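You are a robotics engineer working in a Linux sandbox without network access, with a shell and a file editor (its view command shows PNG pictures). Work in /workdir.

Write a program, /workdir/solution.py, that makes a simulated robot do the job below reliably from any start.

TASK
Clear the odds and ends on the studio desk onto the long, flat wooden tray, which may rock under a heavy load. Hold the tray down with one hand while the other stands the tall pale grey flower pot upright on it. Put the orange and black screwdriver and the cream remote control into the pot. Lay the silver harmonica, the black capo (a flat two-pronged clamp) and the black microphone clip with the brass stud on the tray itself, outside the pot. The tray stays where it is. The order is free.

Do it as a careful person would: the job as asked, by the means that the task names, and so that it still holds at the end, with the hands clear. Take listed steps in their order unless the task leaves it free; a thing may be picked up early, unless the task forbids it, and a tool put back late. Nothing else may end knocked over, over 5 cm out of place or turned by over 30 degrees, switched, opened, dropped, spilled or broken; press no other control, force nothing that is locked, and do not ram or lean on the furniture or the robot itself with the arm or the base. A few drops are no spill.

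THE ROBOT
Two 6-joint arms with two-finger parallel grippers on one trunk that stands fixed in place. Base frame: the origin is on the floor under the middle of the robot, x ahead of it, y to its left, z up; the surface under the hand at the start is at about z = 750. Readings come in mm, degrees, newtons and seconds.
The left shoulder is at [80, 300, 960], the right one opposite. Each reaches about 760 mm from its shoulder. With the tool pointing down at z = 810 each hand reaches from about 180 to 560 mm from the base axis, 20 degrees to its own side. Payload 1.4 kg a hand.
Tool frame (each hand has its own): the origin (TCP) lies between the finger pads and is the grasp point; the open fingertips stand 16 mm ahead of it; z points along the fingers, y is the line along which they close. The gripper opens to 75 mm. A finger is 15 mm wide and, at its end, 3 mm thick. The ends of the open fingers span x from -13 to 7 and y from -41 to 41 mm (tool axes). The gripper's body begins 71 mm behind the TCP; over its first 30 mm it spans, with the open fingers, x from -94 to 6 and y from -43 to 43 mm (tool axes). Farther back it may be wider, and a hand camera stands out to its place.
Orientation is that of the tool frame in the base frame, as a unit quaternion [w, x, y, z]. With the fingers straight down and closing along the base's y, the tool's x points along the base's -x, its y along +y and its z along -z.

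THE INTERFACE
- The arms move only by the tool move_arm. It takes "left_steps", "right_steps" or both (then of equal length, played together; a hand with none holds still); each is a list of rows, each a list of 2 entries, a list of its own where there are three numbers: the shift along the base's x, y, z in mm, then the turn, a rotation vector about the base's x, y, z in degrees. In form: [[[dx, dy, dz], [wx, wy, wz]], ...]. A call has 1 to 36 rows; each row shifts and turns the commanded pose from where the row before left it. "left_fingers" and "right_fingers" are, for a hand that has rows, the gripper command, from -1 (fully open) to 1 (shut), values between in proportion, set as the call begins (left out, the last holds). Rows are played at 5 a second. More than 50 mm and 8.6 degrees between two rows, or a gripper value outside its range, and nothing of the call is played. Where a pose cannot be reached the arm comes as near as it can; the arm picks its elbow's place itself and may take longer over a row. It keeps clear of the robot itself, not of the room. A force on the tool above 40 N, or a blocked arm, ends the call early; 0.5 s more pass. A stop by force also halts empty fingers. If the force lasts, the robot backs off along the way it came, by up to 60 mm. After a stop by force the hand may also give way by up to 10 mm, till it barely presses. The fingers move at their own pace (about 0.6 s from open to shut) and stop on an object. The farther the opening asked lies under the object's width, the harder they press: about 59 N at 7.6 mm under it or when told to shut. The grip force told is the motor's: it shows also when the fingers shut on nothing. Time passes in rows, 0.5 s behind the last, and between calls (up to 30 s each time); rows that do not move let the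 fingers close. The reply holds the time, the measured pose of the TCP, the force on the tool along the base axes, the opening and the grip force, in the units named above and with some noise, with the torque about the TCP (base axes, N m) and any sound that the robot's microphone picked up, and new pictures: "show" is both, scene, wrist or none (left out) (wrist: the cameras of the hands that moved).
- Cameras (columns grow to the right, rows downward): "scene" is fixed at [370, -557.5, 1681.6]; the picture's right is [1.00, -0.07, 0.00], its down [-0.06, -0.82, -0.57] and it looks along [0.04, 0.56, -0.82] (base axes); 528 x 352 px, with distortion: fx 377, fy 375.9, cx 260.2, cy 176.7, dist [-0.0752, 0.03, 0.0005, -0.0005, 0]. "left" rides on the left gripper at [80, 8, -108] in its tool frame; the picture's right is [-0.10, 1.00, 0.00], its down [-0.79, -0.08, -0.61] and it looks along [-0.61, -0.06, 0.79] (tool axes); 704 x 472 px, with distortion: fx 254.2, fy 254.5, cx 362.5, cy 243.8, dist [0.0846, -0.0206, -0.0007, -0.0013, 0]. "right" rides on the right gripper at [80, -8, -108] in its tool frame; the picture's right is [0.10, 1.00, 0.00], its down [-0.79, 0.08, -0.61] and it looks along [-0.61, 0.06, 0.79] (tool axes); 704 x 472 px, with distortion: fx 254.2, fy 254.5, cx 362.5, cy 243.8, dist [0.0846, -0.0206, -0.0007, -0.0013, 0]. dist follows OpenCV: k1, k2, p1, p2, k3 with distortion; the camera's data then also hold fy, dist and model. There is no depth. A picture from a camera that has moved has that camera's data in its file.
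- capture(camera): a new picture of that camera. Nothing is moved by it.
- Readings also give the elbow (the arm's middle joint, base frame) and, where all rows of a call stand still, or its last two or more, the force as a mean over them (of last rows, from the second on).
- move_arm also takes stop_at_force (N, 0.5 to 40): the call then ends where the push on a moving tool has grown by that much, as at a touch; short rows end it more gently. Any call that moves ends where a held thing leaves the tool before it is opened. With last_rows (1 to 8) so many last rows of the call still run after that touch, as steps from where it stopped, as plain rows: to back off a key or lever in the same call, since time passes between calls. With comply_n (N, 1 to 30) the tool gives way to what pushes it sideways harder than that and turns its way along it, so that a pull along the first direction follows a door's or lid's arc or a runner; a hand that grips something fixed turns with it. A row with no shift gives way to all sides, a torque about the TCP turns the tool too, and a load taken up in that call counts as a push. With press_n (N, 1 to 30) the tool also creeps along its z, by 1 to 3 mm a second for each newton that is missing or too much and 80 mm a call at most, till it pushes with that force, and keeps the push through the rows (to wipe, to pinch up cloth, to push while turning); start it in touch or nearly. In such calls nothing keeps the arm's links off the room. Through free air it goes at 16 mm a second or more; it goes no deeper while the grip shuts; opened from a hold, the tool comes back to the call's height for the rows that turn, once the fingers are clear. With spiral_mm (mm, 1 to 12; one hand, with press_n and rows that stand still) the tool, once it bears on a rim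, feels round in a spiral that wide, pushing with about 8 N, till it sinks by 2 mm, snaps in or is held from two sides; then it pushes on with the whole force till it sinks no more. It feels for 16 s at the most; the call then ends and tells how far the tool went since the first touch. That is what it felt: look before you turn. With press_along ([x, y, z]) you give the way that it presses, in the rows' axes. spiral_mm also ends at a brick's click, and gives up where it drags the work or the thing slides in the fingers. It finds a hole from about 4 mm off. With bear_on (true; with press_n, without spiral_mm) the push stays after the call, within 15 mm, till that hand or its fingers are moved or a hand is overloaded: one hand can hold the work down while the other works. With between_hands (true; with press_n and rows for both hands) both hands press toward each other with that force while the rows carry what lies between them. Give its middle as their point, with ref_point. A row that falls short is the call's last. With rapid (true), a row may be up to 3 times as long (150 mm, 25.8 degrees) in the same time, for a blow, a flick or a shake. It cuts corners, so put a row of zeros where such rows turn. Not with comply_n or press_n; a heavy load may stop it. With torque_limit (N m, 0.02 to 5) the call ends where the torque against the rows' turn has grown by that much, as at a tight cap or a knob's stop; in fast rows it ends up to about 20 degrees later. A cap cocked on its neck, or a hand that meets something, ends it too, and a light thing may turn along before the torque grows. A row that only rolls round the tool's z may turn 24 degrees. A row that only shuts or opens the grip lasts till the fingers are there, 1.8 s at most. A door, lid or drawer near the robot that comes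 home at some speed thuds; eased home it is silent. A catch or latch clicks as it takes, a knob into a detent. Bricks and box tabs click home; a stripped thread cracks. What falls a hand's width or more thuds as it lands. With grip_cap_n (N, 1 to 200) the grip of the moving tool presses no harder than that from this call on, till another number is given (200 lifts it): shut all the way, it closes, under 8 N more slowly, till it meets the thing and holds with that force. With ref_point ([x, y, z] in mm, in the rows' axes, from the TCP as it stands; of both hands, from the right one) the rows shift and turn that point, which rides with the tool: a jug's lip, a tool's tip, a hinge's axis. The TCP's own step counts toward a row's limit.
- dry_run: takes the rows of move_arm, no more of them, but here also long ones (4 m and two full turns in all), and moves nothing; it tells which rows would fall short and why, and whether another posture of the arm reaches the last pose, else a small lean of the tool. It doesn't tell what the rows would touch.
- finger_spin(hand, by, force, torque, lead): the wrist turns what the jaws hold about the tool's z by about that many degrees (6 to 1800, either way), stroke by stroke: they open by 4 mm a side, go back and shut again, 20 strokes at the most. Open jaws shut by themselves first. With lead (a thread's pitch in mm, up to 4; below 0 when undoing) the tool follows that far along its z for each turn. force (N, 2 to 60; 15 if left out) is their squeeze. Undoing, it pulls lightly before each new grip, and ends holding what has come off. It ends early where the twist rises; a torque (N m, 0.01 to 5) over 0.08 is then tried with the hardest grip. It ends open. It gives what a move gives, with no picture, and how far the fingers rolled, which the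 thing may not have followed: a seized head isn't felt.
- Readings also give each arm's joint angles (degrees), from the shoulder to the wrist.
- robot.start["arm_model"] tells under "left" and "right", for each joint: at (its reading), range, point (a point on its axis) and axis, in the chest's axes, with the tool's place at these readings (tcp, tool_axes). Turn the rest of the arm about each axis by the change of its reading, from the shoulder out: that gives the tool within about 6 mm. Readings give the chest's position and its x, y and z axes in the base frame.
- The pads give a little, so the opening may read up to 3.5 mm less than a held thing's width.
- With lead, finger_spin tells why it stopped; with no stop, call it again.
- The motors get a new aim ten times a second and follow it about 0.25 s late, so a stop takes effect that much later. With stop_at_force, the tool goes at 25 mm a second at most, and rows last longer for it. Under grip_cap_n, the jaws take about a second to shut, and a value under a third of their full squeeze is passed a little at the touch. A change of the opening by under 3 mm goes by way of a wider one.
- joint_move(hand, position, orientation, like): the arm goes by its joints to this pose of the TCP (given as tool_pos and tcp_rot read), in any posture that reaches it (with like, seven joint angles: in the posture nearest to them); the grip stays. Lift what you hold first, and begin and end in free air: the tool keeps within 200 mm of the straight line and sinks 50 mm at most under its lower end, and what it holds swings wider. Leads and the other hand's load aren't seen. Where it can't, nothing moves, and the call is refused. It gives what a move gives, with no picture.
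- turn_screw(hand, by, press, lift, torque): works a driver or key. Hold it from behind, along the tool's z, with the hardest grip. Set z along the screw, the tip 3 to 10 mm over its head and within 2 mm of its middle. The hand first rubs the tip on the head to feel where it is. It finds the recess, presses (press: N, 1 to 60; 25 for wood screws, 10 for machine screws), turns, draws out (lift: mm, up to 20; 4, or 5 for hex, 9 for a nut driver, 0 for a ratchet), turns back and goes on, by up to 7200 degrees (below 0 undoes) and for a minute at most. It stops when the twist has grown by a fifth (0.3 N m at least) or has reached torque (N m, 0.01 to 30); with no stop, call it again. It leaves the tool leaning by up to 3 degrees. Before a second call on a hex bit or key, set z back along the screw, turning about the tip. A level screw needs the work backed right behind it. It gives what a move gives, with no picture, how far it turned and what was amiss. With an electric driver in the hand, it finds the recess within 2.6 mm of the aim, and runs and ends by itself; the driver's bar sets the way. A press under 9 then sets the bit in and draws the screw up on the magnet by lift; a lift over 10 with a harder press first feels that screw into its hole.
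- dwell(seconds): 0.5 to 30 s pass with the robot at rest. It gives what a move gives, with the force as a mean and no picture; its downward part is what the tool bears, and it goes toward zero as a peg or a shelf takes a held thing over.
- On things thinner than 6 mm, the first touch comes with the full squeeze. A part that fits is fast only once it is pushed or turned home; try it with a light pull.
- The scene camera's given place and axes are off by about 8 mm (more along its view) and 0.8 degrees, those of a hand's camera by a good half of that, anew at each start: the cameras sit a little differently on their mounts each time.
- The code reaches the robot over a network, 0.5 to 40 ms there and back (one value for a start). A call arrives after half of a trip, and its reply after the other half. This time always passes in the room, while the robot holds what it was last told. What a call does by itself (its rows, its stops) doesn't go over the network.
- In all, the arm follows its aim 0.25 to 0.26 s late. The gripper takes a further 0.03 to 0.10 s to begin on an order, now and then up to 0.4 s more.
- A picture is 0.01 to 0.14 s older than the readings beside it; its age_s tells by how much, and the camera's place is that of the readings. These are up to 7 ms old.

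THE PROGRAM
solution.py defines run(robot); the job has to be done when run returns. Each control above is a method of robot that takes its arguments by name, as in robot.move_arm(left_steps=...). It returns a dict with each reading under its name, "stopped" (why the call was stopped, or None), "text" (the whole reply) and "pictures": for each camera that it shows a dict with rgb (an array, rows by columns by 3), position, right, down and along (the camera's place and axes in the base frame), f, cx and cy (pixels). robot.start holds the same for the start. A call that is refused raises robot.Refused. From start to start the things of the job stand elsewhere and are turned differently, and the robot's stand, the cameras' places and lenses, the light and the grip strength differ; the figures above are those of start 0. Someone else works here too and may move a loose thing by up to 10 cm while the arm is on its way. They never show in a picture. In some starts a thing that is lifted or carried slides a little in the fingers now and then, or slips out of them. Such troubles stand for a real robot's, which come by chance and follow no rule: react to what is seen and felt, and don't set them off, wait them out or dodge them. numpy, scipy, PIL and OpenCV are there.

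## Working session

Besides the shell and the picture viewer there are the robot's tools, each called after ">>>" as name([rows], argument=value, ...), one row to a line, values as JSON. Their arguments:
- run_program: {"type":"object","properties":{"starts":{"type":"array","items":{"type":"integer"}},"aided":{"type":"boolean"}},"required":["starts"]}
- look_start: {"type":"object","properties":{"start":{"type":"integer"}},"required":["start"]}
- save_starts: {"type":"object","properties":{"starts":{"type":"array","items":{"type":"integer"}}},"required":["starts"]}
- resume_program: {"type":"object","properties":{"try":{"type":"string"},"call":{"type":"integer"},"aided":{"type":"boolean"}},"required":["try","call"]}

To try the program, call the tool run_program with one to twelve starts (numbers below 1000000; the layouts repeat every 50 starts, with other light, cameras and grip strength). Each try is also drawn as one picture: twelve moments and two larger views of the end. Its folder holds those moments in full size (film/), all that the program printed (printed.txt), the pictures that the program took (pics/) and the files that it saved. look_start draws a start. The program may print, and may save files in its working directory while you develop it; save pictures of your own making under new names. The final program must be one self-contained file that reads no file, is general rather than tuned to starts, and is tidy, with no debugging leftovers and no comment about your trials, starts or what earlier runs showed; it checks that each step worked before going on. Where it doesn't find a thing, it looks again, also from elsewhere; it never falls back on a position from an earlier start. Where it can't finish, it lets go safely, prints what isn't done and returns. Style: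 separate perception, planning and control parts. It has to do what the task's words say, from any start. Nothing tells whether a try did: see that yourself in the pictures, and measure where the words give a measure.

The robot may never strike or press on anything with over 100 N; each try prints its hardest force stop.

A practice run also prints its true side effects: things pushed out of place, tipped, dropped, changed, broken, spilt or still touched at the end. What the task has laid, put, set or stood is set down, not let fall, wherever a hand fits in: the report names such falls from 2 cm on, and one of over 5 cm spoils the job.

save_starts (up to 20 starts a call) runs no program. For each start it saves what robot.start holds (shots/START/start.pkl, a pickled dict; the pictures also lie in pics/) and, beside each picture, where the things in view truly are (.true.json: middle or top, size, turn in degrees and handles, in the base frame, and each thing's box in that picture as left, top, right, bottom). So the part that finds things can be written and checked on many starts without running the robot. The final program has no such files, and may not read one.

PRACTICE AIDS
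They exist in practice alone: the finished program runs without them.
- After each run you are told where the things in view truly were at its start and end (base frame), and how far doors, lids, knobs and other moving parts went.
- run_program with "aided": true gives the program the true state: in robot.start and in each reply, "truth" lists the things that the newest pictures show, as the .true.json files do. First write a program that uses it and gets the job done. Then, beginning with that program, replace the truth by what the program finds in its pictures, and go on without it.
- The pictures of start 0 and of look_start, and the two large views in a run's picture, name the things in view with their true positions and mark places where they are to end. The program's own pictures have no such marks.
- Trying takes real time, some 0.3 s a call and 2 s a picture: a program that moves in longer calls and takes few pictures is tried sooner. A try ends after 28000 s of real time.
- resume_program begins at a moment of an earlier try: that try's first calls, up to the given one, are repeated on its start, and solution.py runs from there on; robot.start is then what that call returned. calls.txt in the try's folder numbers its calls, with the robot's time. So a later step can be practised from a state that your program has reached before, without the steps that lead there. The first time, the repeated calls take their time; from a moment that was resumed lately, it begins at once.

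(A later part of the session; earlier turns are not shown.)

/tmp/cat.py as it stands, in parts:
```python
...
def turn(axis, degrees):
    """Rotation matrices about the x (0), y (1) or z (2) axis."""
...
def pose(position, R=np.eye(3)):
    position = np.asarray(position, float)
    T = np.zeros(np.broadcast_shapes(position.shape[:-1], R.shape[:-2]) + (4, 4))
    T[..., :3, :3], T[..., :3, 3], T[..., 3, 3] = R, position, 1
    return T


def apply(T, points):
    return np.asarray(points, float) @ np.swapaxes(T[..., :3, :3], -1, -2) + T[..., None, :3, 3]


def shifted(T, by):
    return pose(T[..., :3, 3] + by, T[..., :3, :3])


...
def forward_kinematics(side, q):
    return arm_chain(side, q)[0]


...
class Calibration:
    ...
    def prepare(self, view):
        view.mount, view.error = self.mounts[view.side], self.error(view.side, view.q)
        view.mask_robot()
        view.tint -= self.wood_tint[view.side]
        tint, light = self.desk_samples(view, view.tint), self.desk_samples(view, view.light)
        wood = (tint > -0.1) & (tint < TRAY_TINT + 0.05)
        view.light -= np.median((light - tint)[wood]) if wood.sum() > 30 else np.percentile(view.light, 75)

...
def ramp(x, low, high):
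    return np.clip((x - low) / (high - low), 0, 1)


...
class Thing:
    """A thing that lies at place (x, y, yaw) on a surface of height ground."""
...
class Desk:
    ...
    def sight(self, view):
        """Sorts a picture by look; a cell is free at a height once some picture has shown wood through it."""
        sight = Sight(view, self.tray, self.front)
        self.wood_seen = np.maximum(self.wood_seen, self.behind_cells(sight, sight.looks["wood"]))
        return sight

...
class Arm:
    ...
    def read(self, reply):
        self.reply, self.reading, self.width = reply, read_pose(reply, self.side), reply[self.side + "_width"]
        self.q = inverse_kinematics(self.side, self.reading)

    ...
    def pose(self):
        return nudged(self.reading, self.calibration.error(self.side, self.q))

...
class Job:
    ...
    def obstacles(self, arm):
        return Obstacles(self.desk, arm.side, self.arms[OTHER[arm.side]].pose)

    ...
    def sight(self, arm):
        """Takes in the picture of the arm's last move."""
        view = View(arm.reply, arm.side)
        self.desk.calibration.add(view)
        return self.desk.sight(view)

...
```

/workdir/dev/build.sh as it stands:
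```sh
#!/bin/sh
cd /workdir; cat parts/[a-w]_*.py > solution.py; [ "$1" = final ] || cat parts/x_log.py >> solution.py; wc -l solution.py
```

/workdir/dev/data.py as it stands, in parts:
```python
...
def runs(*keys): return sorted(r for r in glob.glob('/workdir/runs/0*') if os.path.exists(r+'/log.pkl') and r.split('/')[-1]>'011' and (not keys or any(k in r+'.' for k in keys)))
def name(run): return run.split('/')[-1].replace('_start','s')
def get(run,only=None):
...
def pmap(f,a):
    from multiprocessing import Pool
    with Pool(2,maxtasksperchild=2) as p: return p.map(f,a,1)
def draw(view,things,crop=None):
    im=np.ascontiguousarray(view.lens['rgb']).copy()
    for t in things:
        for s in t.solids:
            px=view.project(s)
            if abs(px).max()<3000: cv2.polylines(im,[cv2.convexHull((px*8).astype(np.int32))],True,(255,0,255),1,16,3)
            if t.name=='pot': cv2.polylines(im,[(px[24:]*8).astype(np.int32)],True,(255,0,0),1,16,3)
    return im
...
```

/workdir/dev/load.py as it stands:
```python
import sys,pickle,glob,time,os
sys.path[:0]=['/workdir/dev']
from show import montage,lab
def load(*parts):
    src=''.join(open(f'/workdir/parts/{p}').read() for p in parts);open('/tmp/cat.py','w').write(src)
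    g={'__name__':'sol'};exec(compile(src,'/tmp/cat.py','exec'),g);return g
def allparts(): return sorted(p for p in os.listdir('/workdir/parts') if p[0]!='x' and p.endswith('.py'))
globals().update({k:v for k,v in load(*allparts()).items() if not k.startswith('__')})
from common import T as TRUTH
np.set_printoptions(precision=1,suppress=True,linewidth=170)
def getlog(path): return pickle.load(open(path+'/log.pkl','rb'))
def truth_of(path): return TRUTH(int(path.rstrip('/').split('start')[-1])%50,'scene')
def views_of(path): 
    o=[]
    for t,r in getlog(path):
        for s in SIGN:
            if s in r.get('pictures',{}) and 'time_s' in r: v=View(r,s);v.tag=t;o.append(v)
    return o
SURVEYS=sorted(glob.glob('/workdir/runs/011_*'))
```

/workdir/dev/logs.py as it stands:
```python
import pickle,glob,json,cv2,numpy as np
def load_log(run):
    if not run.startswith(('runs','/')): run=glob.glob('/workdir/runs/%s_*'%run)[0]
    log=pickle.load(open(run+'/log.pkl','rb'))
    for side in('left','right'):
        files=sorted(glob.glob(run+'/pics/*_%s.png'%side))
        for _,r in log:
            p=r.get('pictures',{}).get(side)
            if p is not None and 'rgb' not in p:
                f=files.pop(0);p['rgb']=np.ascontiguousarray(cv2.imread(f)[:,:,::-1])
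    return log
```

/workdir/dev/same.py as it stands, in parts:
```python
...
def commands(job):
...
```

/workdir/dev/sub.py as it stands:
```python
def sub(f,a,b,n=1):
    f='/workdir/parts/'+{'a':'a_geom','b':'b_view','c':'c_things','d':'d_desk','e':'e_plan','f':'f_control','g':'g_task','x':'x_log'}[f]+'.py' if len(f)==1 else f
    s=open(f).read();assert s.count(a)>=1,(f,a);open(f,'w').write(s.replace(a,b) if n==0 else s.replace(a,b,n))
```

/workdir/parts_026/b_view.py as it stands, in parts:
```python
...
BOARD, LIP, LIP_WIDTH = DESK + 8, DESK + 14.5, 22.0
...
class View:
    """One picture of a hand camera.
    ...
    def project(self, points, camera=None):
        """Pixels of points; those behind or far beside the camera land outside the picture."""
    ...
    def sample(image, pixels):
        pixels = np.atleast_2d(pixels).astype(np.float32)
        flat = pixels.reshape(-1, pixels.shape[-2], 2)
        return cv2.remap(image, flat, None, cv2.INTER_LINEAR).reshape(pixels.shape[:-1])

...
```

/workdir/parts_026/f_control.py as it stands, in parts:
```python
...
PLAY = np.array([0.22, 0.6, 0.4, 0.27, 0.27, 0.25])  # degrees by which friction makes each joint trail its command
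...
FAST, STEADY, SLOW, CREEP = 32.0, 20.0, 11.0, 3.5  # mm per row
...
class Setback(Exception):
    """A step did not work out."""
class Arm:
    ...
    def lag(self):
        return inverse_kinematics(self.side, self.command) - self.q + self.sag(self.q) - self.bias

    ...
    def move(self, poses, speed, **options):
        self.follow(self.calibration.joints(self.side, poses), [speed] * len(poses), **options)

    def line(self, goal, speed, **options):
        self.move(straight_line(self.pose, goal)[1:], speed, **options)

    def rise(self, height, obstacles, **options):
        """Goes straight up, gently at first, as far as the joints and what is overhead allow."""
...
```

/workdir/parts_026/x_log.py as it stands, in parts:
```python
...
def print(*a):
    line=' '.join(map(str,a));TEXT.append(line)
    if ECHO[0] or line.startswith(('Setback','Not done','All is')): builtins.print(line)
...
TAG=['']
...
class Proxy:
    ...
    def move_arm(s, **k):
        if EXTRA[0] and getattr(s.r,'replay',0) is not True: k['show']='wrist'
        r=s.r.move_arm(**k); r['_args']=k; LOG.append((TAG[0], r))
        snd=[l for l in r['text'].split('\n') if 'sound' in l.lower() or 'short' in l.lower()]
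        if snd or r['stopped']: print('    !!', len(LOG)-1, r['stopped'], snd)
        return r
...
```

>>> resume_program(try="028_start131", call=57)

```text
start 131: the program ran to its end; ended at 178 s after 9 calls; force stops 0; side effects: sill pot is still touched; key tray is still touched; picture: runs/029_start131/film.png
truly, at the start (base frame, mm): capo middle [574.0, 2.0, 756.0], turned -90.0 degrees; keyboard tray middle [450.0, 40.0, 757.0], turned -90.0 degrees; flower pot middle [620.0, -120.0, 843.0], turned -90.0 degrees; cross screwdriver middle [580.0, 150.0, 765.0], turned -90.0 degrees; remote control middle [378.0, -300.0, 755.0], turned -11.0 degrees; harmonica middle [385.0, 319.0, 760.0], turned -90.0 degrees; microphone clip middle [446.0, 306.0, 765.0], turned -95.0 degrees; play key middle [471.0, -301.0, 779.0], slid to -0.0 (shut 0.0, open 3.0); stop key middle [471.0, -273.0, 779.0], slid to -0.0 (shut 0.0, open 3.0); record key middle [471.0, -329.0, 779.0], slid to -0.0 (shut 0.0, open 3.0); fifth c mini keyboard key middle [431.0, 370.0, 767.0], turned to -0.0 degrees (shut 0.0, open 3.0); fourth b mini keyboard key middle [429.0, 388.0, 767.0], turned to -0.0 degrees (shut 0.0, open 3.0); fourth a sharp mini keyboard key middle [448.0, 397.0, 773.0], turned to -0.0 degrees (shut 0.0, open 3.0); fourth a mini keyboard key middle [426.0, 407.0, 767.0], turned to -0.0 degrees (shut 0.0, open 3.0); arm key middle [522.0, -301.0, 779.0], slid to -0.0 (shut 0.0, open 3.0); solo key middle [522.0, -273.0, 779.0], slid to -0.0 (shut 0.0, open 3.0)
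truly, at the end (base frame, mm): capo middle [451.0, 83.0, 764.0], turned -90.0 degrees; keyboard tray middle [450.0, 40.0, 757.0], turned -90.0 degrees; flower pot middle [620.0, -110.0, 847.0], turned -93.0 degrees; cross screwdriver middle [580.0, 150.0, 765.0], turned -90.0 degrees; remote control middle [378.0, -300.0, 755.0], turned -11.0 degrees; harmonica middle [460.0, 229.0, 768.0], turned 1.0 degrees; microphone clip middle [458.0, 162.0, 773.0], turned -97.0 degrees; stage piano tray middle [479.0, 100.0, 649.0], slid to 0.0 (shut 0.0, open 160.0); third a sharp piano key middle [356.0, 194.0, 682.0], turned to -0.0 degrees (shut 0.0, open 4.0); third g sharp piano key middle [356.0, 218.0, 682.0], turned to -0.0 degrees (shut 0.0, open 4.0); fourth c sharp piano key middle [356.0, 147.0, 682.0], turned to -0.0 degrees (shut 0.0, open 4.0); third f sharp piano key middle [356.0, 241.0, 682.0], turned to -0.0 degrees (shut 0.0, open 4.0); fourth d sharp piano key middle [356.0, 124.0, 682.0], turned to -0.0 degrees (shut 0.0, open 4.0); mini keyboard lead middle [590.0, 351.0, 753.0]; tablet stand middle [661.0, 95.0, 784.0], turned -90.0 degrees; fifth c mini keyboard key middle [431.0, 370.0, 767.0], turned to -0.0 degrees (shut 0.0, open 3.0)
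truly, parts that move: play key slides from 0 (shut) to 3 (open) mm: -0 at the start, -0 to -0 on the way, -0 at the end; stop key slides from 0 (shut) to 3 (open) mm: -0 at the start, -0 to -0 on the way, -0 at the end; record key slides from 0 (shut) to 3 (open) mm: -0 at the start, -0 to -0 on the way, -0 at the end; fifth c mini keyboard key turns from 0 (shut) to 3 (open) degrees: -0 at the start, -0 to -0 on the way, -0 at the end; fourth b mini keyboard key turns from 0 (shut) to 3 (open) degrees: -0 at the start, -0 to -0 on the way, -0 at the end; fourth a sharp mini keyboard key turns from 0 (shut) to 3 (open) degrees: -0 at the start, -0 to -0 on the way, -0 at the end; fourth a mini keyboard key turns from 0 (shut) to 3 (open) degrees: -0 at the start, -0 to -0 on the way, -0 at the end; arm key slides from 0 (shut) to 3 (open) mm: -0 at the start, -0 to -0 on the way, -0 at the end
start 157.1 [587.6, -49.0, 933.5] [26.1, 38.7, 0.0, 74.2, 18.8, 91.2, -3.6] [0.3, -0.3, 2.8] 9.6 None
(0, 4) 158.7 [587.6, -49.2, 934.5] [26.2, 38.6, 0.0, 74.2, 18.8, 91.7, -3.9] [-2.7, -1.3, -1.2] 9.5 None
(4, 8) 160.2 [588.7, -49.9, 936.4] [26.3, 38.4, 0.0, 74.2, 18.7, 92.2, -4.2] [7.4, 3.6, -0.6] 9.5 None
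(8, 12) 161.8 [589.6, -51.8, 939.4] [26.3, 38.3, 0.0, 73.7, 19.2, 92.7, -4.6] [-2.9, -0.9, -6.2] 9.3 None
(12, 14) 162.9 [588.8, -48.3, 953.1] [26.1, 38.1, 0.0, 70.9, 22.3, 91.1, -4.4] [-1.9, -0.7, -8.4] 9.2 None
(14, 16) 164.0 [590.4, -49.3, 974.3] [25.9, 37.9, 0.0, 66.5, 26.7, 90.9, -4.4] [-2.1, -0.8, -8.2] 9.2 None
still 166.5 [590.5, -49.4, 974.7] [25.9, 37.9, 0.0, 66.5, 26.7, 90.9, -4.4] [-1.8, -0.5, -8.7] 9.2 None
down 170.5 [588.0, -43.2, 939.4] [26.6, 38.4, 0.0, 73.9, 18.4, 91.2, -3.6] [4.3, 3.6, 5.0] 9.2 None
all 174.4 [589.1, -48.6, 974.7] [26.0, 37.8, 0.0, 66.6, 26.9, 90.9, -4.2] [-2.7, -1.1, -8.9] 9.2 None
down 178.3 [587.1, -43.5, 939.5] [26.5, 38.3, 0.0, 74.1, 18.3, 91.2, -3.6] [-6.7, -3.1, 0.8] 9.2 None
```

```bash
cd /workdir; python - <<'E'
import pickle,numpy as np
L=pickle.load(open('/workdir/runs/028_start131/log.pkl','rb'))
rows=np.array(L[58][1]['_args']['right_steps']).tolist()
open('solution.py','w').write(f'''
import numpy as np
ROWS={rows}
def show(t,r): print(t,r['time_s'],r['right_tool_pos'],r['right_joint angles'],r['right_ft_force'],r['right_width'],r['stopped'])
def run(robot):
    R=np.array(ROWS);Z=[[0,0,0],[0,0,0]]
    def down(a,b): show('down',robot.move_arm(right_steps=(-R[a:b][::-1]).tolist()+[Z]))
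    r=robot.move_arm(right_steps=ROWS);show('all',r)
    if r['stopped']: return
    for k in range(3):
        down(0,16)
        show('deeper',robot.move_arm(right_steps=[[[0,0,-5],[0,0,0]],Z]))
        R[0,0,2]+=5
        r=robot.move_arm(right_steps=R.tolist());show('all',r)
        if r['stopped']: return
    down(0,16)
''')
E
```

```text
(no output)
```

>>> resume_program(try="028_start131", call=57)

```text
start 131: the program ran to its end; ended at 191 s after 11 calls; force stops 0; side effects: sill pot is still touched; key tray is still touched; picture: runs/030_start131/film.png
truly, at the start (base frame, mm): capo middle [574.0, 2.0, 756.0], turned -90.0 degrees; keyboard tray middle [450.0, 40.0, 757.0], turned -90.0 degrees; flower pot middle [620.0, -120.0, 843.0], turned -90.0 degrees; cross screwdriver middle [580.0, 150.0, 765.0], turned -90.0 degrees; remote control middle [378.0, -300.0, 755.0], turned -11.0 degrees; harmonica middle [385.0, 319.0, 760.0], turned -90.0 degrees; microphone clip middle [446.0, 306.0, 765.0], turned -95.0 degrees; play key middle [471.0, -301.0, 779.0], slid to -0.0 (shut 0.0, open 3.0); stop key middle [471.0, -273.0, 779.0], slid to -0.0 (shut 0.0, open 3.0); record key middle [471.0, -329.0, 779.0], slid to -0.0 (shut 0.0, open 3.0); fifth c mini keyboard key middle [431.0, 370.0, 767.0], turned to -0.0 degrees (shut 0.0, open 3.0); fourth b mini keyboard key middle [429.0, 388.0, 767.0], turned to -0.0 degrees (shut 0.0, open 3.0); fourth a sharp mini keyboard key middle [448.0, 397.0, 773.0], turned to -0.0 degrees (shut 0.0, open 3.0); fourth a mini keyboard key middle [426.0, 407.0, 767.0], turned to -0.0 degrees (shut 0.0, open 3.0); arm key middle [522.0, -301.0, 779.0], slid to -0.0 (shut 0.0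, open 3.0); solo key middle [522.0, -273.0, 779.0], slid to -0.0 (shut 0.0, open 3.0)
truly, at the end (base frame, mm): capo middle [451.0, 83.0, 764.0], turned -90.0 degrees; keyboard tray middle [450.0, 40.0, 757.0], turned -90.0 degrees; flower pot middle [617.0, -107.0, 846.0], turned -92.0 degrees; cross screwdriver middle [580.0, 150.0, 765.0], turned -90.0 degrees; remote control middle [378.0, -300.0, 755.0], turned -11.0 degrees; harmonica middle [460.0, 229.0, 768.0], turned 1.0 degrees; microphone clip middle [458.0, 162.0, 773.0], turned -98.0 degrees; third g sharp piano key middle [356.0, 218.0, 682.0], turned to -0.0 degrees (shut 0.0, open 4.0); third f sharp piano key middle [356.0, 241.0, 682.0], turned to -0.0 degrees (shut 0.0, open 4.0); mini keyboard lead middle [590.0, 351.0, 753.0]; tablet stand middle [661.0, 95.0, 784.0], turned -90.0 degrees; fifth c mini keyboard key middle [431.0, 370.0, 767.0], turned to -0.0 degrees (shut 0.0, open 3.0); third d sharp piano key middle [356.0, 288.0, 682.0], turned to -0.0 degrees (shut 0.0, open 4.0); tablet middle [680.0, 95.0, 809.0], turned -90.0 degrees; fourth f sharp piano key middle [356.0, 76.0, 682.0], turned to -0.0 degrees (shut 0.0, open 4.0); monitor controller mute key middle [550.0, 390.0, 773.0], slid to -0.0 (shut 0.0, open 3.0)
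truly, parts that move: play key slides from 0 (shut) to 3 (open) mm: -0 at the start, -0 to -0 on the way, -0 at the end; stop key slides from 0 (shut) to 3 (open) mm: -0 at the start, -0 to -0 on the way, -0 at the end; record key slides from 0 (shut) to 3 (open) mm: -0 at the start, -0 to -0 on the way, -0 at the end; fifth c mini keyboard key turns from 0 (shut) to 3 (open) degrees: -0 at the start, -0 to -0 on the way, -0 at the end; fourth b mini keyboard key turns from 0 (shut) to 3 (open) degrees: -0 at the start, -0 to -0 on the way, -0 at the end; fourth a sharp mini keyboard key turns from 0 (shut) to 3 (open) degrees: -0 at the start, -0 to -0 on the way, -0 at the end; fourth a mini keyboard key turns from 0 (shut) to 3 (open) degrees: -0 at the start, -0 to -0 on the way, -0 at the end; arm key slides from 0 (shut) to 3 (open) mm: -0 at the start, -0 to -0 on the way, -0 at the end
all 161.0 [588.9, -48.9, 972.2] [26.0, 38.0, 0.0, 66.6, 26.8, 91.0, -4.6] [-0.7, -0.3, -9.7] 9.3 None
down 164.9 [587.0, -43.1, 938.6] [26.7, 38.4, 0.0, 73.9, 18.6, 91.6, -3.7] [1.1, 0.6, 3.3] 9.1 None
deeper 165.9 [586.9, -42.5, 938.0] [26.8, 38.5, 0.0, 74.0, 18.4, 91.6, -3.7] [3.6, 3.1, 5.7] 9.1 None
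all 169.8 [589.2, -47.1, 977.3] [26.2, 37.7, 0.0, 66.2, 26.9, 91.2, -4.1] [-3.0, -0.8, -9.3] 9.1 None
down 173.7 [587.3, -41.9, 939.4] [26.7, 38.5, 0.0, 73.8, 18.5, 91.2, -3.5] [2.7, 1.7, 5.5] 9.1 None
deeper 174.6 [586.3, -40.5, 937.8] [26.9, 38.3, 0.0, 74.4, 17.8, 91.4, -3.4] [3.5, 2.9, 7.4] 9.1 None
all 178.6 [588.2, -47.8, 977.6] [26.1, 37.6, 0.0, 66.3, 27.3, 91.0, -4.0] [-7.0, -3.8, -10.1] 9.1 None
down 182.5 [584.8, -38.6, 937.4] [27.0, 38.3, 0.0, 74.5, 17.9, 91.1, -3.3] [3.7, 3.7, 6.8] 9.1 None
deeper 183.4 [584.5, -38.2, 936.6] [27.1, 38.2, 0.0, 74.9, 17.4, 91.2, -3.2] [5.0, 4.1, 9.6] 9.1 None
all 187.3 [588.7, -48.5, 976.4] [26.1, 37.6, 0.0, 66.7, 26.8, 91.1, -4.0] [-3.0, -0.9, -8.6] 9.0 None
down 191.3 [583.3, -39.4, 936.3] [27.1, 38.1, 0.0, 75.0, 17.7, 91.5, -2.8] [2.6, 4.1, 9.6] 9.1 None
```

```bash
cd /workdir; sed -n 1,130p parts/c_things.py; sed -n 1,75p parts/b_view.py
```

```text
# =============================================================================
# Perception: the things, found by matching their shapes and colours in the pictures
# =============================================================================

POT_HEIGHT, POT_RADIUS, POT_FOOT, POT_WALL, POT_FLOOR = 185.0, 73.0, 60.0, 8.0, 9.0
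CIRCLE = turn(2, np.arange(0, 360, 15.0))[..., 0]


def rod(start, end, radius):
    """Corners of a round bar."""
    start, end = np.array(start, float), np.array(end, float)
    across = np.linalg.svd((end - start)[None])[2][1:]
    ring = radius * CIRCLE[::2, :2] @ across
    return np.vstack([start + ring, end + ring])


def along_edges(corners):
    """Points on the lines from the first half of a part's corners to the second half."""
    return np.linspace(*np.split(corners, 2), 7).reshape(-1, 3)


def capo_parts(hand):
    parts = [("black", box_corners((10, 18), (-35, 27), (0, 12))), ("black", rod((21, -34, 6), (21, 31, 6), 5)),
             ("black", rod((-24, 31, 6), (24, 31, 6), 5)), ("black", rod((-7, 27, 6), (-19, -31, 6), 4.5)),
             ("metal", rod((-7, 27, 6), (-7, 27, 13), 6))]
    return [(look, corners * [1, hand, 1]) for look, corners in parts]


def clip_parts(roll):
    """A tube that is open on one side, with the stud on its wall."""
    arc = turn(0, np.linspace(130, 410, 11))[..., 1]
    walls = [np.vstack([radius * arc[k:k + 3] + [x, 0, 0] for x in (-27.5, 27.5) for radius in (14, 17.5)])
             for k in range(0, 10, 2)]
    parts = [("black", wall) for wall in walls] + [("warm", rod((0, -17, 0), (0, -34, 0), 7.5))]
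    return [(look, corners @ turn(0, roll).T + [0, 0, 17]) for look, corners in parts]


# For each thing the ways it can lie; each is a list of convex parts (look, corners) over the origin.
SHAPES = {
    "pot": [[("grey", np.vstack([POT_FOOT * CIRCLE, POT_RADIUS * CIRCLE + POT_HEIGHT * UP]))]],
    "screwdriver": [[("metal", rod((-10, 0, 15), (102, 0, 13), 3)), ("warm", rod((-101, 0, 15), (-88, 0, 15), 14)),
                     ("warm", rod((-32, 0, 15), (-11, 0, 15), 13)), ("black", rod((-88, 0, 15), (-32, 0, 15), 16))]],
    "clip": [clip_parts(0), clip_parts(-60)],
    "capo": [capo_parts(1), capo_parts(-1)],
    "remote": [[("cream", box_corners((-55, 55), (-17, 17), (0, 11)))]],
    "harmonica": [[("metal", box_corners((-51, 51), (-14, 14), (0, 20)))]],
    "tablet": [[("teal", box_corners((-48, 48), (-102, 102), (4, 5)) @ turn(1, -42).T + 59 * UP)]],
}
UPRIGHT = ("pot", "tablet")
CELL = 2.0
PLAN_ORIGIN = np.array([250.0, -640])
PLAN = grid(PLAN_ORIGIN[0] + CELL * np.arange(280), PLAN_ORIGIN[1] + CELL * np.arange(620))


def ramp(x, low, high):
    return np.clip((x - low) / (high - low), 0, 1)


def fill(image, pixels, value):
    cv2.fillConvexPoly(image, cv2.convexHull(np.round(pixels * 8).astype(np.int32)), value, shift=3)


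def plan_pixels(points):
    return (points[..., 1::-1] - PLAN_ORIGIN[::-1]) / CELL


def plan_cell(points):
    return tuple(np.clip(np.round((points[..., k] - PLAN_ORIGIN[k]) / CELL), 0, PLAN.shape[k] - 1).astype(int)
                 for k in (0, 1))


def on_tray(tray, points, margin=0.0):
    return (abs((points[..., :2] - tray[:2]) @ turn(2, tray[2])[:2, :2]) < TRAY_HALF - margin).all(-1)


def ground_under(tray, points):
    return np.where(on_tray(tray, points), BOARD, DESK)


class Thing:
    """A thing that lies at place (x, y, yaw) on a surface of height ground."""

    def __init__(self, name, parts, place, ground, quality=0.0):
        self.name, self.parts, self.quality = name, parts, quality
        self.place, self.ground = np.array(place, float), ground
        self.pose = flat_pose(self.place, ground)
        self.solids = [apply(self.pose, corners) for _, corners in parts]
        self.looks = ["ground"] + sorted({look for look, _ in parts})

    def at(self, place, ground=None):
        return Thing(self.name, self.parts, place, self.ground if ground is None else ground, self.quality)

    def overlaps(self, other):
        """Whether the two cover a common patch of the ground."""
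        outlines = [[cv2.convexHull(np.float32(solid[:, :2])) for solid in thing.solids] for thing in (self, other)]
        return any(cv2.intersectConvexConvex(a, b)[0] > 30 for a, b in itertools.product(*outlines))


class Sight:
    """A view with its pixels sorted by look, each from 0 to 1, and with its edges."""

    def __init__(self, view, tray, front):
        self.view, self.camera, self.usable = view, view.camera(), view.usable.copy()
        below = view.trace(DESK)
        self.over_desk = (below[..., 0] > front).astype(np.float32)
        board = on_tray(tray, below, -1) | on_tray(tray, view.trace(LIP - 3), -1)
        tint, light = view.tint, view.light - np.float32(0.25) * board
        pale = np.maximum(board, 0.85 * ramp(light, -0.05, 0.2))  # the tray's wood, and glare on the desk
        neutral = ramp(tint, 0.15 + 0.22 * pale, 0.35 + 0.12 * pale)
        dark, warm = ramp(-light, 0.45, 0.95), ramp(-tint, 0.1, 0.3)
        wood = (1 - neutral) * (1 - dark) * (1 - warm)
        shadow = ramp(-tint, -0.14, -0.08) * (1 - warm) * ramp(light, -1.3, -1.0)
        bluish = ramp(tint, 0.55, 0.65)
        dull = board * ramp(tint - 0.15 * view.light, 0.23, 0.33) * ramp(-light, 0.1, 0.3)  # too grey for shaded wood
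        self.edge_distances = view.edge_distances()
        self.looks = {
            "wood": np.maximum(wood, shadow),
            "warm": warm,
            "teal": ramp(tint, 0.75, 0.95),
            "ground": (1 - neutral) * (1 - warm) * (1 - 0.25 * dark) * ramp(light, -1.7, -1.2),
            "metal": (np.maximum(1 - wood, dull) * (1 - warm) * (1 - 0.4 * dark)
                      * (1 - 0.7 * bluish * ramp(-light, 0.1, 0.5))),
            "black": np.maximum(dark * (1 - warm), neutral * ramp(-light, 0.0, 0.4)),
            "cream": neutral * ramp(light, -0.3, 0.1),
            "grey": neutral * ramp(light, -0.9, -0.5) * ramp(-tint, -0.85, -0.7),
            "plain": (ramp(tint, 0.25, 0.4) * ramp(-tint, -0.95, -0.8) * ramp(view.light, -1.5, -1.1)
                      * ramp(self.edge_distances.min(0), -2, 2)),
        }


def box_corners(x, y, z):
    return np.array([[a, b, c] for a in x for b in y for c in z], float)


def arm_spheres(side, q):
    """Centres and radii of spheres that cover the arm from the elbow to the gripper's body and camera."""
    T, points, axes = arm_chain(side, q)
    elbow, flex, wrist = points[..., 2, :], points[..., 3, :], points[..., 4, :]
    motor = SIGN[side] * axes[..., 4, :]
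    links = [elbow + f * (flex - elbow) for f in (0, 0.3, 0.55, 0.8, 1)] + [wrist + d * motor for d in (0, 45, 80)]
    links.append(flex + 0.45 * (wrist - flex) + 50 * motor)
    hand = apply(T, [[-44, 0, -115], [-44, 0, -145], [-44, 0, -180],
                     [5, 0, -112], [30, 0, -114], [55, 0, -114], [82, 0, -113]])
    radii = np.array([55, 58, 52, 46, 46, 38, 44, 44, 40, 36, 36, 36, 12, 12, 13, 22], float)
    return np.concatenate([np.stack(links, -2), hand], -2), radii


def read_pose(reply, side):
    w, x, y, z = reply[side + "_tcp_rot"]
    return pose(reply[side + "_tool_pos"], Rotation.from_quat([x, y, z, w]).as_matrix())


# =============================================================================
# Perception: pictures, and the calibration of the hands on the tray's edges
# =============================================================================

TRAY_HALF = np.array([75.6, 220.0])
BOARD, LIP, LIP_WIDTH = DESK + 8, DESK + 14.5, 22.0
DESK_THICKNESS = 23.0
TRAY_TINT = 0.3


def flat_pose(place, z=DESK):
    """The pose of (x, y, yaw) on a level surface."""
    place = np.asarray(place, float)
    return pose(np.concatenate([place[..., :2], np.full(place.shape[:-1] + (1,), z)], -1), turn(2, place[..., 2]))


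def grid(xs, ys, z=0.0):
    x, y = np.meshgrid(xs, ys, indexing="ij")
    return np.stack([x, y, np.full(x.shape, z)], -1)


def bell(x, width):
    return np.exp(-0.5 * (x / width) ** 2)


class View:
    """One picture of a hand camera.

    tint is log(blue / red) above that of the desk's wood and light is log(brightness) above the
    wood's; shadows hardly change the tint. error is the twist from the hand's reading to its true pose.
    """

    def __init__(self, reply, side):
        self.side, self.lens = side, reply["pictures"][side]
        self.reading, self.width = read_pose(reply, side), reply[side + "_width"]
        self.q = inverse_kinematics(side, self.reading)
        axes = np.array([self.lens["right"], self.lens["down"], self.lens["along"]]).T
        given_camera = pose(self.lens["position"], Rotation.from_matrix(axes).as_matrix())
        self.given_mount = np.linalg.inv(self.reading) @ given_camera
        self.mount, self.error, self.own_error = self.given_mount, np.zeros(6), np.zeros(6)
        colour = np.log(cv2.GaussianBlur(self.lens["rgb"].astype(np.float32), (0, 0), 0.8) + 6)
        self.tint, self.light = colour[..., 2] - colour[..., 0], colour[..., 1].copy()
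        self.other_arm = OTHER[side], read_pose(reply, OTHER[side])
        self.edges, self.edge_counts = None, (0, 0)
        self.mask_robot()

    def true_pose(self, error=None):
        return nudged(self.reading, self.error if error is None else error)

    def camera(self, error=None):
        return self.true_pose(error) @ self.mount
```

```bash
cd /workdir; grep -H "contents" runs/02[2-6]_*/debug.txt | awk '$3>0.0005{print $3,$1}' | sort -n | sed 's/runs\///; s/\/debug.txt://' | awk '{printf "%s %s | ",$1,$2}'; echo; cat runs/027_start131/pics/130_right.json | head -c 700
```

```text
0.020 026_start123 | 0.022 025_start103 | 0.023 026_start124 | 0.028 023_start74 | 0.028 024_start95 | 0.029 022_start53 | 0.029 023_start82 | 0.031 024_start99 | 0.032 022_start65 | 0.033 022_start66 | 0.033 026_start115 | 0.034 023_start76 | 0.034 025_start108 | 0.035 022_start67 | 0.035 023_start83 | 0.037 025_start112 | 0.038 023_start84 | 0.039 023_start77 | 0.040 025_start107 | 0.040 025_start95 | 0.041 022_start71 | 0.041 026_start120 | 0.044 023_start79 | 0.044 024_start100 | 0.044 024_start90 | 0.044 024_start96 | 0.044 026_start113 | 0.045 025_start99 | 0.047 022_start98 | 0.047 023_start117 | 0.047 025_start109 | 0.049 022_start64 | 0.049 023_start81 | 0.050 023_start80 | 0.051 024_start87 | 0.051 025_start111 | 0.051 026_start121 | 0.052 024_start101 | 0.052 025_start104 | 0.054 024_start105 | 0.054 025_start105 | 0.055 022_start70 | 0.056 023_start85 | 0.057 026_start114 | 0.059 024_start88 | 0.059 026_start118 | 0.064 025_start87 | 0.068 024_start97 | 0.069 022_start72 | 0.077 024_start178 | 0.078 024_start92 | 0.080 023_start116 | 0.081 022_start91 | 0.083 026_start119 | 0.085 022_start69 | 0.085 026_start122 | 0.086 022_start68 | 0.242 025_start102 | 
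{"position": [443.0, -72.6, 1128.4], "right": [0.9716, 0.1708, 0.164], "down": [0.1258, -0.9591, 0.2535], "along": [0.2005, -0.2257, -0.9534], "f": 254.2, "cx": 362.5, "cy": 243.8, "fy": 254.5, "dist": [0.0846, -0.0206, -0.0007, -0.0013, 0], "model": "radial", "age_s": 0.05}
```

```bash
cd /workdir; sed -n 75,125p parts/b_view.py; python - <<'E'
import cv2,numpy as np
T=[]
for f in ('027_start131/pics/130','027_start131/pics/131','028_start131/pics/208','028_start131/pics/211'):
    im=cv2.imread(f'/workdir/runs/{f}_right.png');c=np.log(cv2.GaussianBlur(im.astype(np.float32),(0,0),.8)+6);t=c[...,0]-c[...,2]
    T.append(np.vstack([im[:300,130:480],cv2.applyColorMap(np.clip(-t*150,0,255).astype(np.uint8),cv2.COLORMAP_JET)[:300,130:480]]))
    if '130' in f[-3:]: print('collar',im[155,308],t[155,308],'cap',im[130,195],t[130,195],'desk',im[180,480],t[180,480],t[250,430])
cv2.imwrite('pics/a.png',np.hstack(T))
E
```

```text
        return self.true_pose(error) @ self.mount

    def project(self, points, camera=None):
        """Pixels of points; those behind or far beside the camera land outside the picture."""
        camera, lens = self.camera() if camera is None else camera, self.lens
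        local = (points - camera[..., None, :3, 3]) @ camera[..., :3, :3]
        depth = np.maximum(local[..., 2], np.hypot(local[..., 0], local[..., 1]) / 2.2 + 1e-6)
        x, y = local[..., 0] / depth, local[..., 1] / depth
        k1, k2, p1, p2 = lens["dist"][:4]
        r = x * x + y * y
        radial = 1 + k1 * r + k2 * r * r
        return np.stack([lens["cx"] + lens["f"] * (x * radial + 2 * p1 * x * y + p2 * (r + 2 * x * x)),
                         lens["cy"] + lens["fy"] * (y * radial + 2 * p2 * x * y + p1 * (r + 2 * y * y))], -1)

    def trace(self, height):
        """For each pixel, where its ray meets a level plane."""
        lens, camera = self.lens, self.camera()
        matrix = np.array([[lens["f"], 0, lens["cx"]], [0, lens["fy"], lens["cy"]], [0, 0, 1]])
        pixels = np.moveaxis(np.indices(self.tint.shape, np.float32)[::-1], 0, -1)
        rays = cv2.undistortPoints(pixels.reshape(-1, 1, 2), matrix, np.array(lens["dist"], float))
        rays = rays.reshape(pixels.shape) @ camera[:3, :2].T + camera[:3, 2]
        return camera[:3, 3] + rays * (height - camera[2, 3]) / np.minimum(rays[..., 2:], -1e-3)

    def edge_distances(self):
        """For each of eight directions, how far each pixel is from an edge that runs that way."""
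        images = self.light, 0.8 * self.tint
        slopes = np.array([np.gradient(cv2.GaussianBlur(image, (0, 0), 0.9)) for image in images])
        down, right = np.where((slopes[0] ** 2).sum(0) > (slopes[1] ** 2).sum(0), *slopes)
        edges = cv2.Canny(np.int16(1000 * right), np.int16(1000 * down), 8, 16, L2gradient=True) > 0
        angle = np.degrees(np.arctan2(right, -down))
        ways = [edges & (abs((angle - way + 90) % 180 - 90) < 20) for way in np.arange(0, 180, 22.5)]
        return np.stack([cv2.distanceTransform(np.uint8(~way), cv2.DIST_L2, 3) for way in ways])

    @staticmethod
    def sample(image, pixels):
        pixels = np.atleast_2d(pixels).astype(np.float32)
        flat = pixels.reshape(-1, pixels.shape[-2], 2)
        return cv2.remap(image, flat, None, cv2.INTER_LINEAR).reshape(pixels.shape[:-1])

    def mask_robot(self):
        """usable is 0 where the hand's own gripper or the other arm is in the way."""
        self.usable = np.ones(self.tint.shape, np.float32)
        w = self.width / 2
        finger = np.array([[9, w - 2, 19], [9, w + 5, 19], [-16, w - 2, 16], [-60, w - 3, -20], [10, w + 18, -25],
                           [10, w + 29, -60], [10, w - 3, -60], [-94, w - 3, -60], [10, w + 25, -76]])
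        parts = [finger * [1, -1, 1], finger]
        parts.append(box_corners((14, -90), (-52, 52), (-62, -130)))
        for part in parts:
            cv2.fillConvexPoly(self.usable, cv2.convexHull(self.project(part, self.mount).astype(np.int32)), 0)
        self.usable[:4] = 0
        side, T = self.other_arm
collar [118 174 249] -0.71382713 cap [ 83 135 221] -0.93744135 desk [ 61  90 120] -0.6329818 -0.04070759[ WARN:0@0.108] global loadsave.cpp:275 findDecoder imread_('/workdir/runs/028_start131/pics/208_right.png'): can't open/read file: check file path/integrity
Traceback (most recent call last):
  File "<stdin>", line 4, in <module>
AttributeError: 'NoneType' object has no attribute 'astype'
```

View /workdir/pics/a.png

```text
The path /workdir/pics/a.png does not exist. Please provide a valid path.
```

```bash
cd /workdir/dev; export OMP_NUM_THREADS=1 OPENBLAS_NUM_THREADS=1; grep -n "def prepare" -A22 ../parts/b_view.py; cat > potc.py <<'E'
from data import *
import re
def one(run):
    txt=open(run+'/debug.txt').read();looks={}
    for m in re.finditer(r'find pot \[(.*?)\] q(\S+) v0 pic (\d+).*\n\s+contents (\S+) (\S+)',txt): looks[int(m[3])]=(np.array(m[1].split(),float),float(m[4]),float(m[5]))
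    C,V=get(run,lambda k,i,t:i in looks);out=[]
    for v in V:
        place,o,e=looks[v.index];pot=Thing('pot',SHAPES['pot'][0],place,BOARD)
        circle=turn(2,np.arange(0,360,1.5))[...,0]
        mouth=np.concatenate([r*circle+POT_HEIGHT*UP for r in range(4,62,4)]);px=v.project(apply(pot.pose,mouth))
        t=View.sample(v.tint,px);u=View.sample(v.usable,px)>.9;l=View.sample(v.light,px)
        out.append((name(run),v.index,o,e,t[u],l[u]))
    return out
if __name__=='__main__':
    R=sum(pmap(one,runs('023_','024_','025_','026_','028_')),[]);pickle.dump(R,open('/workdir/cache/potc.pkl','wb'))
E
time python potc.py; python - <<'E'
import pickle,numpy as np
np.set_printoptions(precision=3,suppress=True,linewidth=200)
R=pickle.load(open('/workdir/cache/potc.pkl','rb'))
for th in (-0.2,-0.1,0,0.1,0.15,0.2,0.3):
    a=[((t<th).mean(),n,i) for n,i,o,e,t,l in R if o<0.0005];b=[((t<th).mean(),n,i) for n,i,o,e,t,l in R if o>0.01];c=[(t<th).mean() for n,i,o,e,t,l in R if 0.0005<o<0.01]
    print(th,len(a),'without',['%.4f %s'%x[:2] for x in sorted(a)[-3:]],'with',['%.3f %s'%x[:2] for x in sorted(b)[:3]],np.array(c[:4]))
E
```

```text
219:    def prepare(self, view):
220-        view.mount, view.error = self.mounts[view.side], self.error(view.side, view.q)
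221-        view.mask_robot()
222-        view.tint -= self.wood_tint[view.side]
223-        tint, light = self.desk_samples(view, view.tint), self.desk_samples(view, view.light)
224-        wood = (tint > -0.1) & (tint < TRAY_TINT + 0.05)
225-        view.light -= np.median((light - tint)[wood]) if wood.sum() > 30 else np.percentile(view.light, 75)
226-
227-    def first_fix(self, views):
228-        """Searches the space before the robot for the tray's patch, in one arm's pictures with a common error."""
229-        inside = grid(np.array([-65, -35, 0, 35, 65]), np.linspace(-210, 210, 15), BOARD - DESK).reshape(-1, 3)
230-        around = np.vstack([grid([-87, 87], np.linspace(-220, 220, 22)).reshape(-1, 3),
231-                            grid(np.linspace(-70, 70, 8), [-232, 232]).reshape(-1, 3)])
232-        maps = []
233-        for view in views:
234-            lit = (view.light > -0.7) * view.usable
235-            tray, desk = bell(view.tint - TRAY_TINT, 0.08) * lit, bell(view.tint, 0.1) * lit
236-            contrasts = tray - 0.4 * view.usable, desk - tray
237-            maps.append([cv2.GaussianBlur(image.astype(np.float32), (0, 0), 2.5) for image in contrasts])
238-        random, scale = np.random.default_rng(0), np.array([50, 50, 5, 5, 2.5, 2.5])
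239-        mean, cov = np.array([450.0, -10, 0, 0, 0, 0]), np.diag(scale ** 2)
240-        for _ in range(22):
241-            trials = random.multivariate_normal(mean, cov, 400)
-0.2 101 without ['0.0000 026s124', '0.0000 028s131', '0.0000 028s131'] with ['0.022 026s123', '0.022 025s103', '0.023 026s124'] [0.001 0.001 0.001 0.001]
-0.1 101 without ['0.0000 026s124', '0.0000 028s131', '0.0000 028s131'] with ['0.028 026s124', '0.028 026s123', '0.030 024s95'] [0.002 0.002 0.001 0.002]
0 101 without ['0.0000 026s124', '0.0000 028s131', '0.0000 028s131'] with ['0.032 026s123', '0.034 026s124', '0.037 024s99'] [0.003 0.003 0.002 0.003]
0.1 101 without ['0.0000 026s124', '0.0000 028s131', '0.0000 028s131'] with ['0.037 026s123', '0.040 026s124', '0.041 024s99'] [0.005 0.004 0.003 0.005]
0.15 101 without ['0.0000 026s124', '0.0000 028s131', '0.0000 028s131'] with ['0.040 026s123', '0.044 026s124', '0.045 025s108'] [0.005 0.005 0.005 0.005]
0.2 101 without ['0.0000 028s131', '0.0000 028s131', '0.0003 025s95'] with ['0.042 026s123', '0.046 025s108', '0.048 026s124'] [0.005 0.005 0.005 0.005]
0.3 101 without ['0.0195 025s107', '0.0217 024s95', '0.0241 025s95'] with ['0.049 025s108', '0.051 026s123', '0.056 023s83'] [0.008 0.008 0.007 0.008]
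real	1m55.585s
user	2m29.624s
sys	0m4.895s
```

```bash
cd /workdir/dev; export OMP_NUM_THREADS=1 OPENBLAS_NUM_THREADS=1; python - <<'E'
from data import *
import json
np.set_printoptions(precision=3)
C,V=get('028_start131',lambda k,i,t:i==208);v0=V[0];log=load_log('/workdir/runs/028_start131');r0=log[208][1]
for n in ('089','105','130','131','132'):
    j=json.load(open(f'/workdir/runs/027_start131/pics/{n}_right.json'));j['rgb']=cv2.imread(f'/workdir/runs/027_start131/pics/{n}_right.png')[:,:,::-1].copy()
    cam=pose(j['position'],Rotation.from_matrix(np.array([j['right'],j['down'],j['along']]).T).as_matrix());T=cam@np.linalg.inv(v0.given_mount)
    r=dict(r0);r['pictures']={'right':j};r['right_tool_pos']=T[:3,3];r['right_tcp_rot']=np.roll(Rotation.from_matrix(T[:3,:3]).as_quat(),1)
    v=View(r,'right');C.prepare(v);pot=Thing('pot',SHAPES['pot'][0],[458,-65,0],BOARD)
    circle=turn(2,np.arange(0,360,1.5))[...,0];mouth=np.concatenate([r*circle+POT_HEIGHT*UP for r in range(4,62,4)]);px=v.project(apply(pot.pose,mouth));t=View.sample(v.tint,px)
    print(n,C.wood_tint['right'],np.array([(t<th).mean() for th in(-.2,-.1,0,.05,.1,.15,.2)]))
    cv2.imwrite(f'/tmp/{n}.png',draw(v,[pot])[:300,130:480,::-1])
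v=View(r0,'right');C.prepare(v)
cv2.imwrite('/workdir/pics/a.png',np.hstack([cv2.imread(f'/tmp/{n}.png') for n in('130','131')]+[draw(v,[])[:300,130:480,::-1]]))
E
```

```text
089 -0.611145 [0. 0. 0. 0. 0. 0. 0.]
105 -0.611145 [0. 0. 0. 0. 0. 0. 0.]
130 -0.611145 [0.003 0.015 0.024 0.027 0.028 0.03  0.031]
131 -0.611145 [0.003 0.013 0.023 0.028 0.03  0.031 0.033]
132 -0.611145 [0.002 0.008 0.024 0.026 0.028 0.029 0.032]
```

View /workdir/pics/a.png

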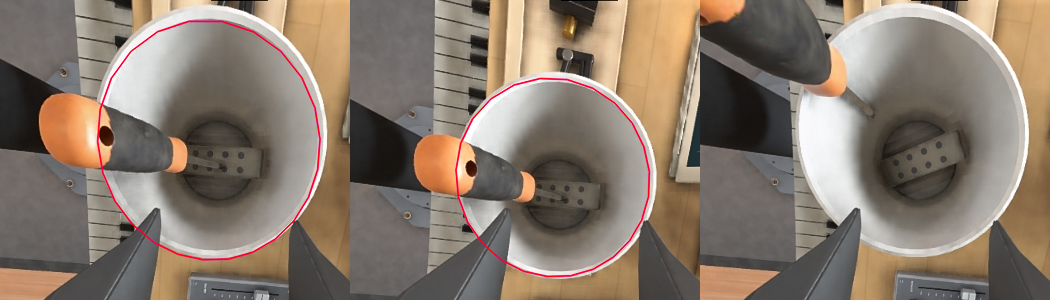

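```bash
cd /workdir; cp -r parts parts_027; cd dev; python - <<'E'
from sub import sub
sub('c','''for radius in range(4, 66, 4)])
    mouth = sight.project(apply(pot.pose, mouth))
    return (View.sample(sight.looks["warm"] * sight.view.usable, mouth).mean(),''','''for radius in range(4, 62, 4)])
    mouth = sight.project(apply(pot.pose, mouth))
    return (View.sample(ramp(-sight.view.tint, -0.1, 0) * sight.view.usable, mouth).mean(),''')
sub('g','ORANGE_SHARE, EDGE_SHARE = 0.005,','ORANGE_SHARE, EDGE_SHARE = 0.012,')
sub('f','''    """Commands run ahead of the wanted joint angles by the friction's play, the load's sag and a learnt bias."""
''','''    """Commands run ahead of the wanted joint angles by the friction's play, the load's sag and a learnt bias.

    Rows are relative, so the commanded pose is kept by reckoning. A stop, a row that falls short or bearing down
    sets that adrift; where the next move in free air comes to rest then tells the commanded pose anew.
    """
''')
sub('f','''        self.command, self.bias, self.free_bias, self.held = self.reading, np.zeros(6), np.zeros(6), None
''','''        self.command, self.adrift = self.reading, False
        self.bias, self.free_bias, self.held = np.zeros(6), np.zeros(6), None
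''')
sub('f','''        if self.reply["stopped"]:
            self.command = self.reading
            raise Setback(self.reply["stopped"])
''','''        self.adrift |= "out of reach" in self.reply["text"] or "press_n" in options
        if self.reply["stopped"]:
            self.command, self.adrift = self.reading, True
            raise Setback(self.reply["stopped"])
''')
sub('f','''        if not touching:
            self.bias = self.bias + self.lag() - np.clip(self.lag(), -PLAY, PLAY)
''','''        miss = self.lag() - np.clip(self.lag(), -PLAY, PLAY)
        if self.adrift and not touching:
            self.command, self.adrift = forward_kinematics(self.side, commands[-1] - miss), False
        elif not touching:
            self.bias = self.bias + miss
''')
sub('f','''

    def lift_off(self, obstacles):
        """Bearing down has lowered the command; by how much shows when the hand is lifted."""
        goal = self.rise(HOVER, obstacles, touching=True)
        self.command = shifted(self.command, (self.pose - goal)[2, 3] * UP)
        self.rise(20, obstacles)''','')
sub('f','''    def rise(self, height, obstacles, **options):''','''    def rise(self, height, obstacles):''')
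sub('f','''[2 * CREEP] + [SLOW] * 7, **options)
        return poses[last]
''','''[2 * CREEP] + [SLOW] * 7)
''')
sub('g','''            self.holder.lift_off(self.obstacles(self.holder))
''','''            for height in (HOVER, 20):  # the first rise also undoes the push
                self.holder.rise(height, self.obstacles(self.holder))
''')
sub('g','''        arm.move(way, speed, opening=opening, **options)
''','''        arm.move(way, speed, opening=opening, **options)
        if np.linalg.norm((arm.pose - goal)[:3, 3]) > 12:
            arm.line(goal, SLOW, **options)
''')
E
cd ..; tail -c 300 parts/f_control.py; grep -n "rise(" parts/*.py; python - <<'E'
import pickle
L=pickle.load(open('/workdir/runs/028_start131/log.pkl','rb'))
print([l for l in L[202][1]['text'].split('\n') if 'reach' in l]); print(sum('out of reach' in r['text'] for _,r in L[1:]))
E
```

```text
 self.send([STILL] * 4, opening=opening)

    def bear_down(self, force):
        self.send([STILL] * 5, press_n=force, press_along=[0, 0, -1], bear_on=True)
        if not self.reply.get(self.side + "_still pressing with"):
            raise Setback("the " + self.side + " hand does not bear down")
parts/f_control.py:96:    def rise(self, height, obstacles):
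parts/g_task.py:49:        arm.rise(HOVER, self.obstacles(arm))
parts/g_task.py:180:        arm.rise(LIFT, self.obstacles(arm))
parts/g_task.py:196:                self.holder.rise(height, self.obstacles(self.holder))
parts/g_task.py:259:            arm.rise(LIFT, self.obstacles(arm))
["left hand out of reach, approached as far as the arm can: row 33 (row 33: the arm can't take that pose from this posture; short by 19.0 mm and 4.0 degrees)"]
8
```

```bash
cd /workdir/dev; python - <<'E'
from sub import sub
sub('f','''        miss = self.lag() - np.clip(self.lag(), -PLAY, PLAY)
        if self.adrift and not touching:
            self.command, self.adrift = forward_kinematics(self.side, commands[-1] - miss), False
        elif not touching:
            self.bias = self.bias + miss
''','''        if not touching:
            self.take_bearings()

    def take_bearings(self):
        """In free air the lag is no more than the play; the rest is put down to the bias or to the reckoning."""
        play = np.clip(self.lag(), -PLAY, PLAY)
        if self.adrift:
            self.command = forward_kinematics(self.side, self.q + play - self.sag(self.q) + self.bias)
            self.adrift = False
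        else:
            self.bias = self.bias + self.lag() - play
''')
sub('f','''    def sag(self, q):''','''    def distance_to(self, goal):
        return np.linalg.norm((self.pose - goal)[:3, 3])

    def sag(self, q):''')
sub('g','''        if np.linalg.norm((arm.pose - goal)[:3, 3]) > 12:
            arm.line(goal, SLOW, **options)
''','''        if arm.distance_to(goal) > 12:
            arm.line(goal, SLOW, **options)
        if arm.distance_to(goal) > 20:
            raise Setback("the " + arm.side + " hand did not get to its goal")
''')
E
cd ..; sh dev/build.sh; cat >> solution.py <<'E'


# fault injection (development only)
FAULTS={'pot':1,'screwdriver':1,'remote':1}
_mv=Proxy.move_arm
JOB=[]
_init=Job.__init__
def _i(self,robot): _init(self,robot);JOB.append(self)
Job.__init__=_i
def move_arm(s,**k):
    for side,arm in (JOB[-1].arms.items() if JOB else ()):
        if side+'_steps' in k and arm.held is not None and FAULTS.get(arm.held.thing.name):
            n=arm.held.thing.name
            if n=='pot' and TAG[0]=='pick_up':
                FAULTS[n]=0;_mv(s,**k)
                r=_mv(s,**{side+'_steps':[[[-23,0,-75],[0,5,0]],[[0,0,0],[0,5.5,0]]] and [[[-3.8,0,-5],[0,0.8,0]]]*6+[STILL]})
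                r['stopped']='injected block';return r
            if n!='pot' and TAG[0]=='transfer':
                FAULTS[n]=0;rows=np.array(k[side+'_steps']);rows[:-1]+=np.array([[22,-20,12],[1,-2,5]])/(len(rows)-1)
                r=_mv(s,**{**k,side+'_steps':rows.tolist()});r['text']+='\nout of reach (injected)';return r
    return _mv(s,**k)
Proxy.move_arm=move_arm
E
python -c "import ast;ast.parse(open('/workdir/solution.py').read())"
```

```text
2023 solution.py
```

```bash
cd /workdir; python - <<'E'
s=open('solution.py').read()
s=s.replace("[[[-23,0,-75],[0,5,0]],[[0,0,0],[0,5.5,0]]] and [[[-3.8,0,-5],[0,0.8,0]]]*6+[STILL]","[[[-3.8,0,-12.5],[0,1.75,0]]]*6+[STILL]")
open('solution.py','w').write(s)
E
```

```text
(no output)
```

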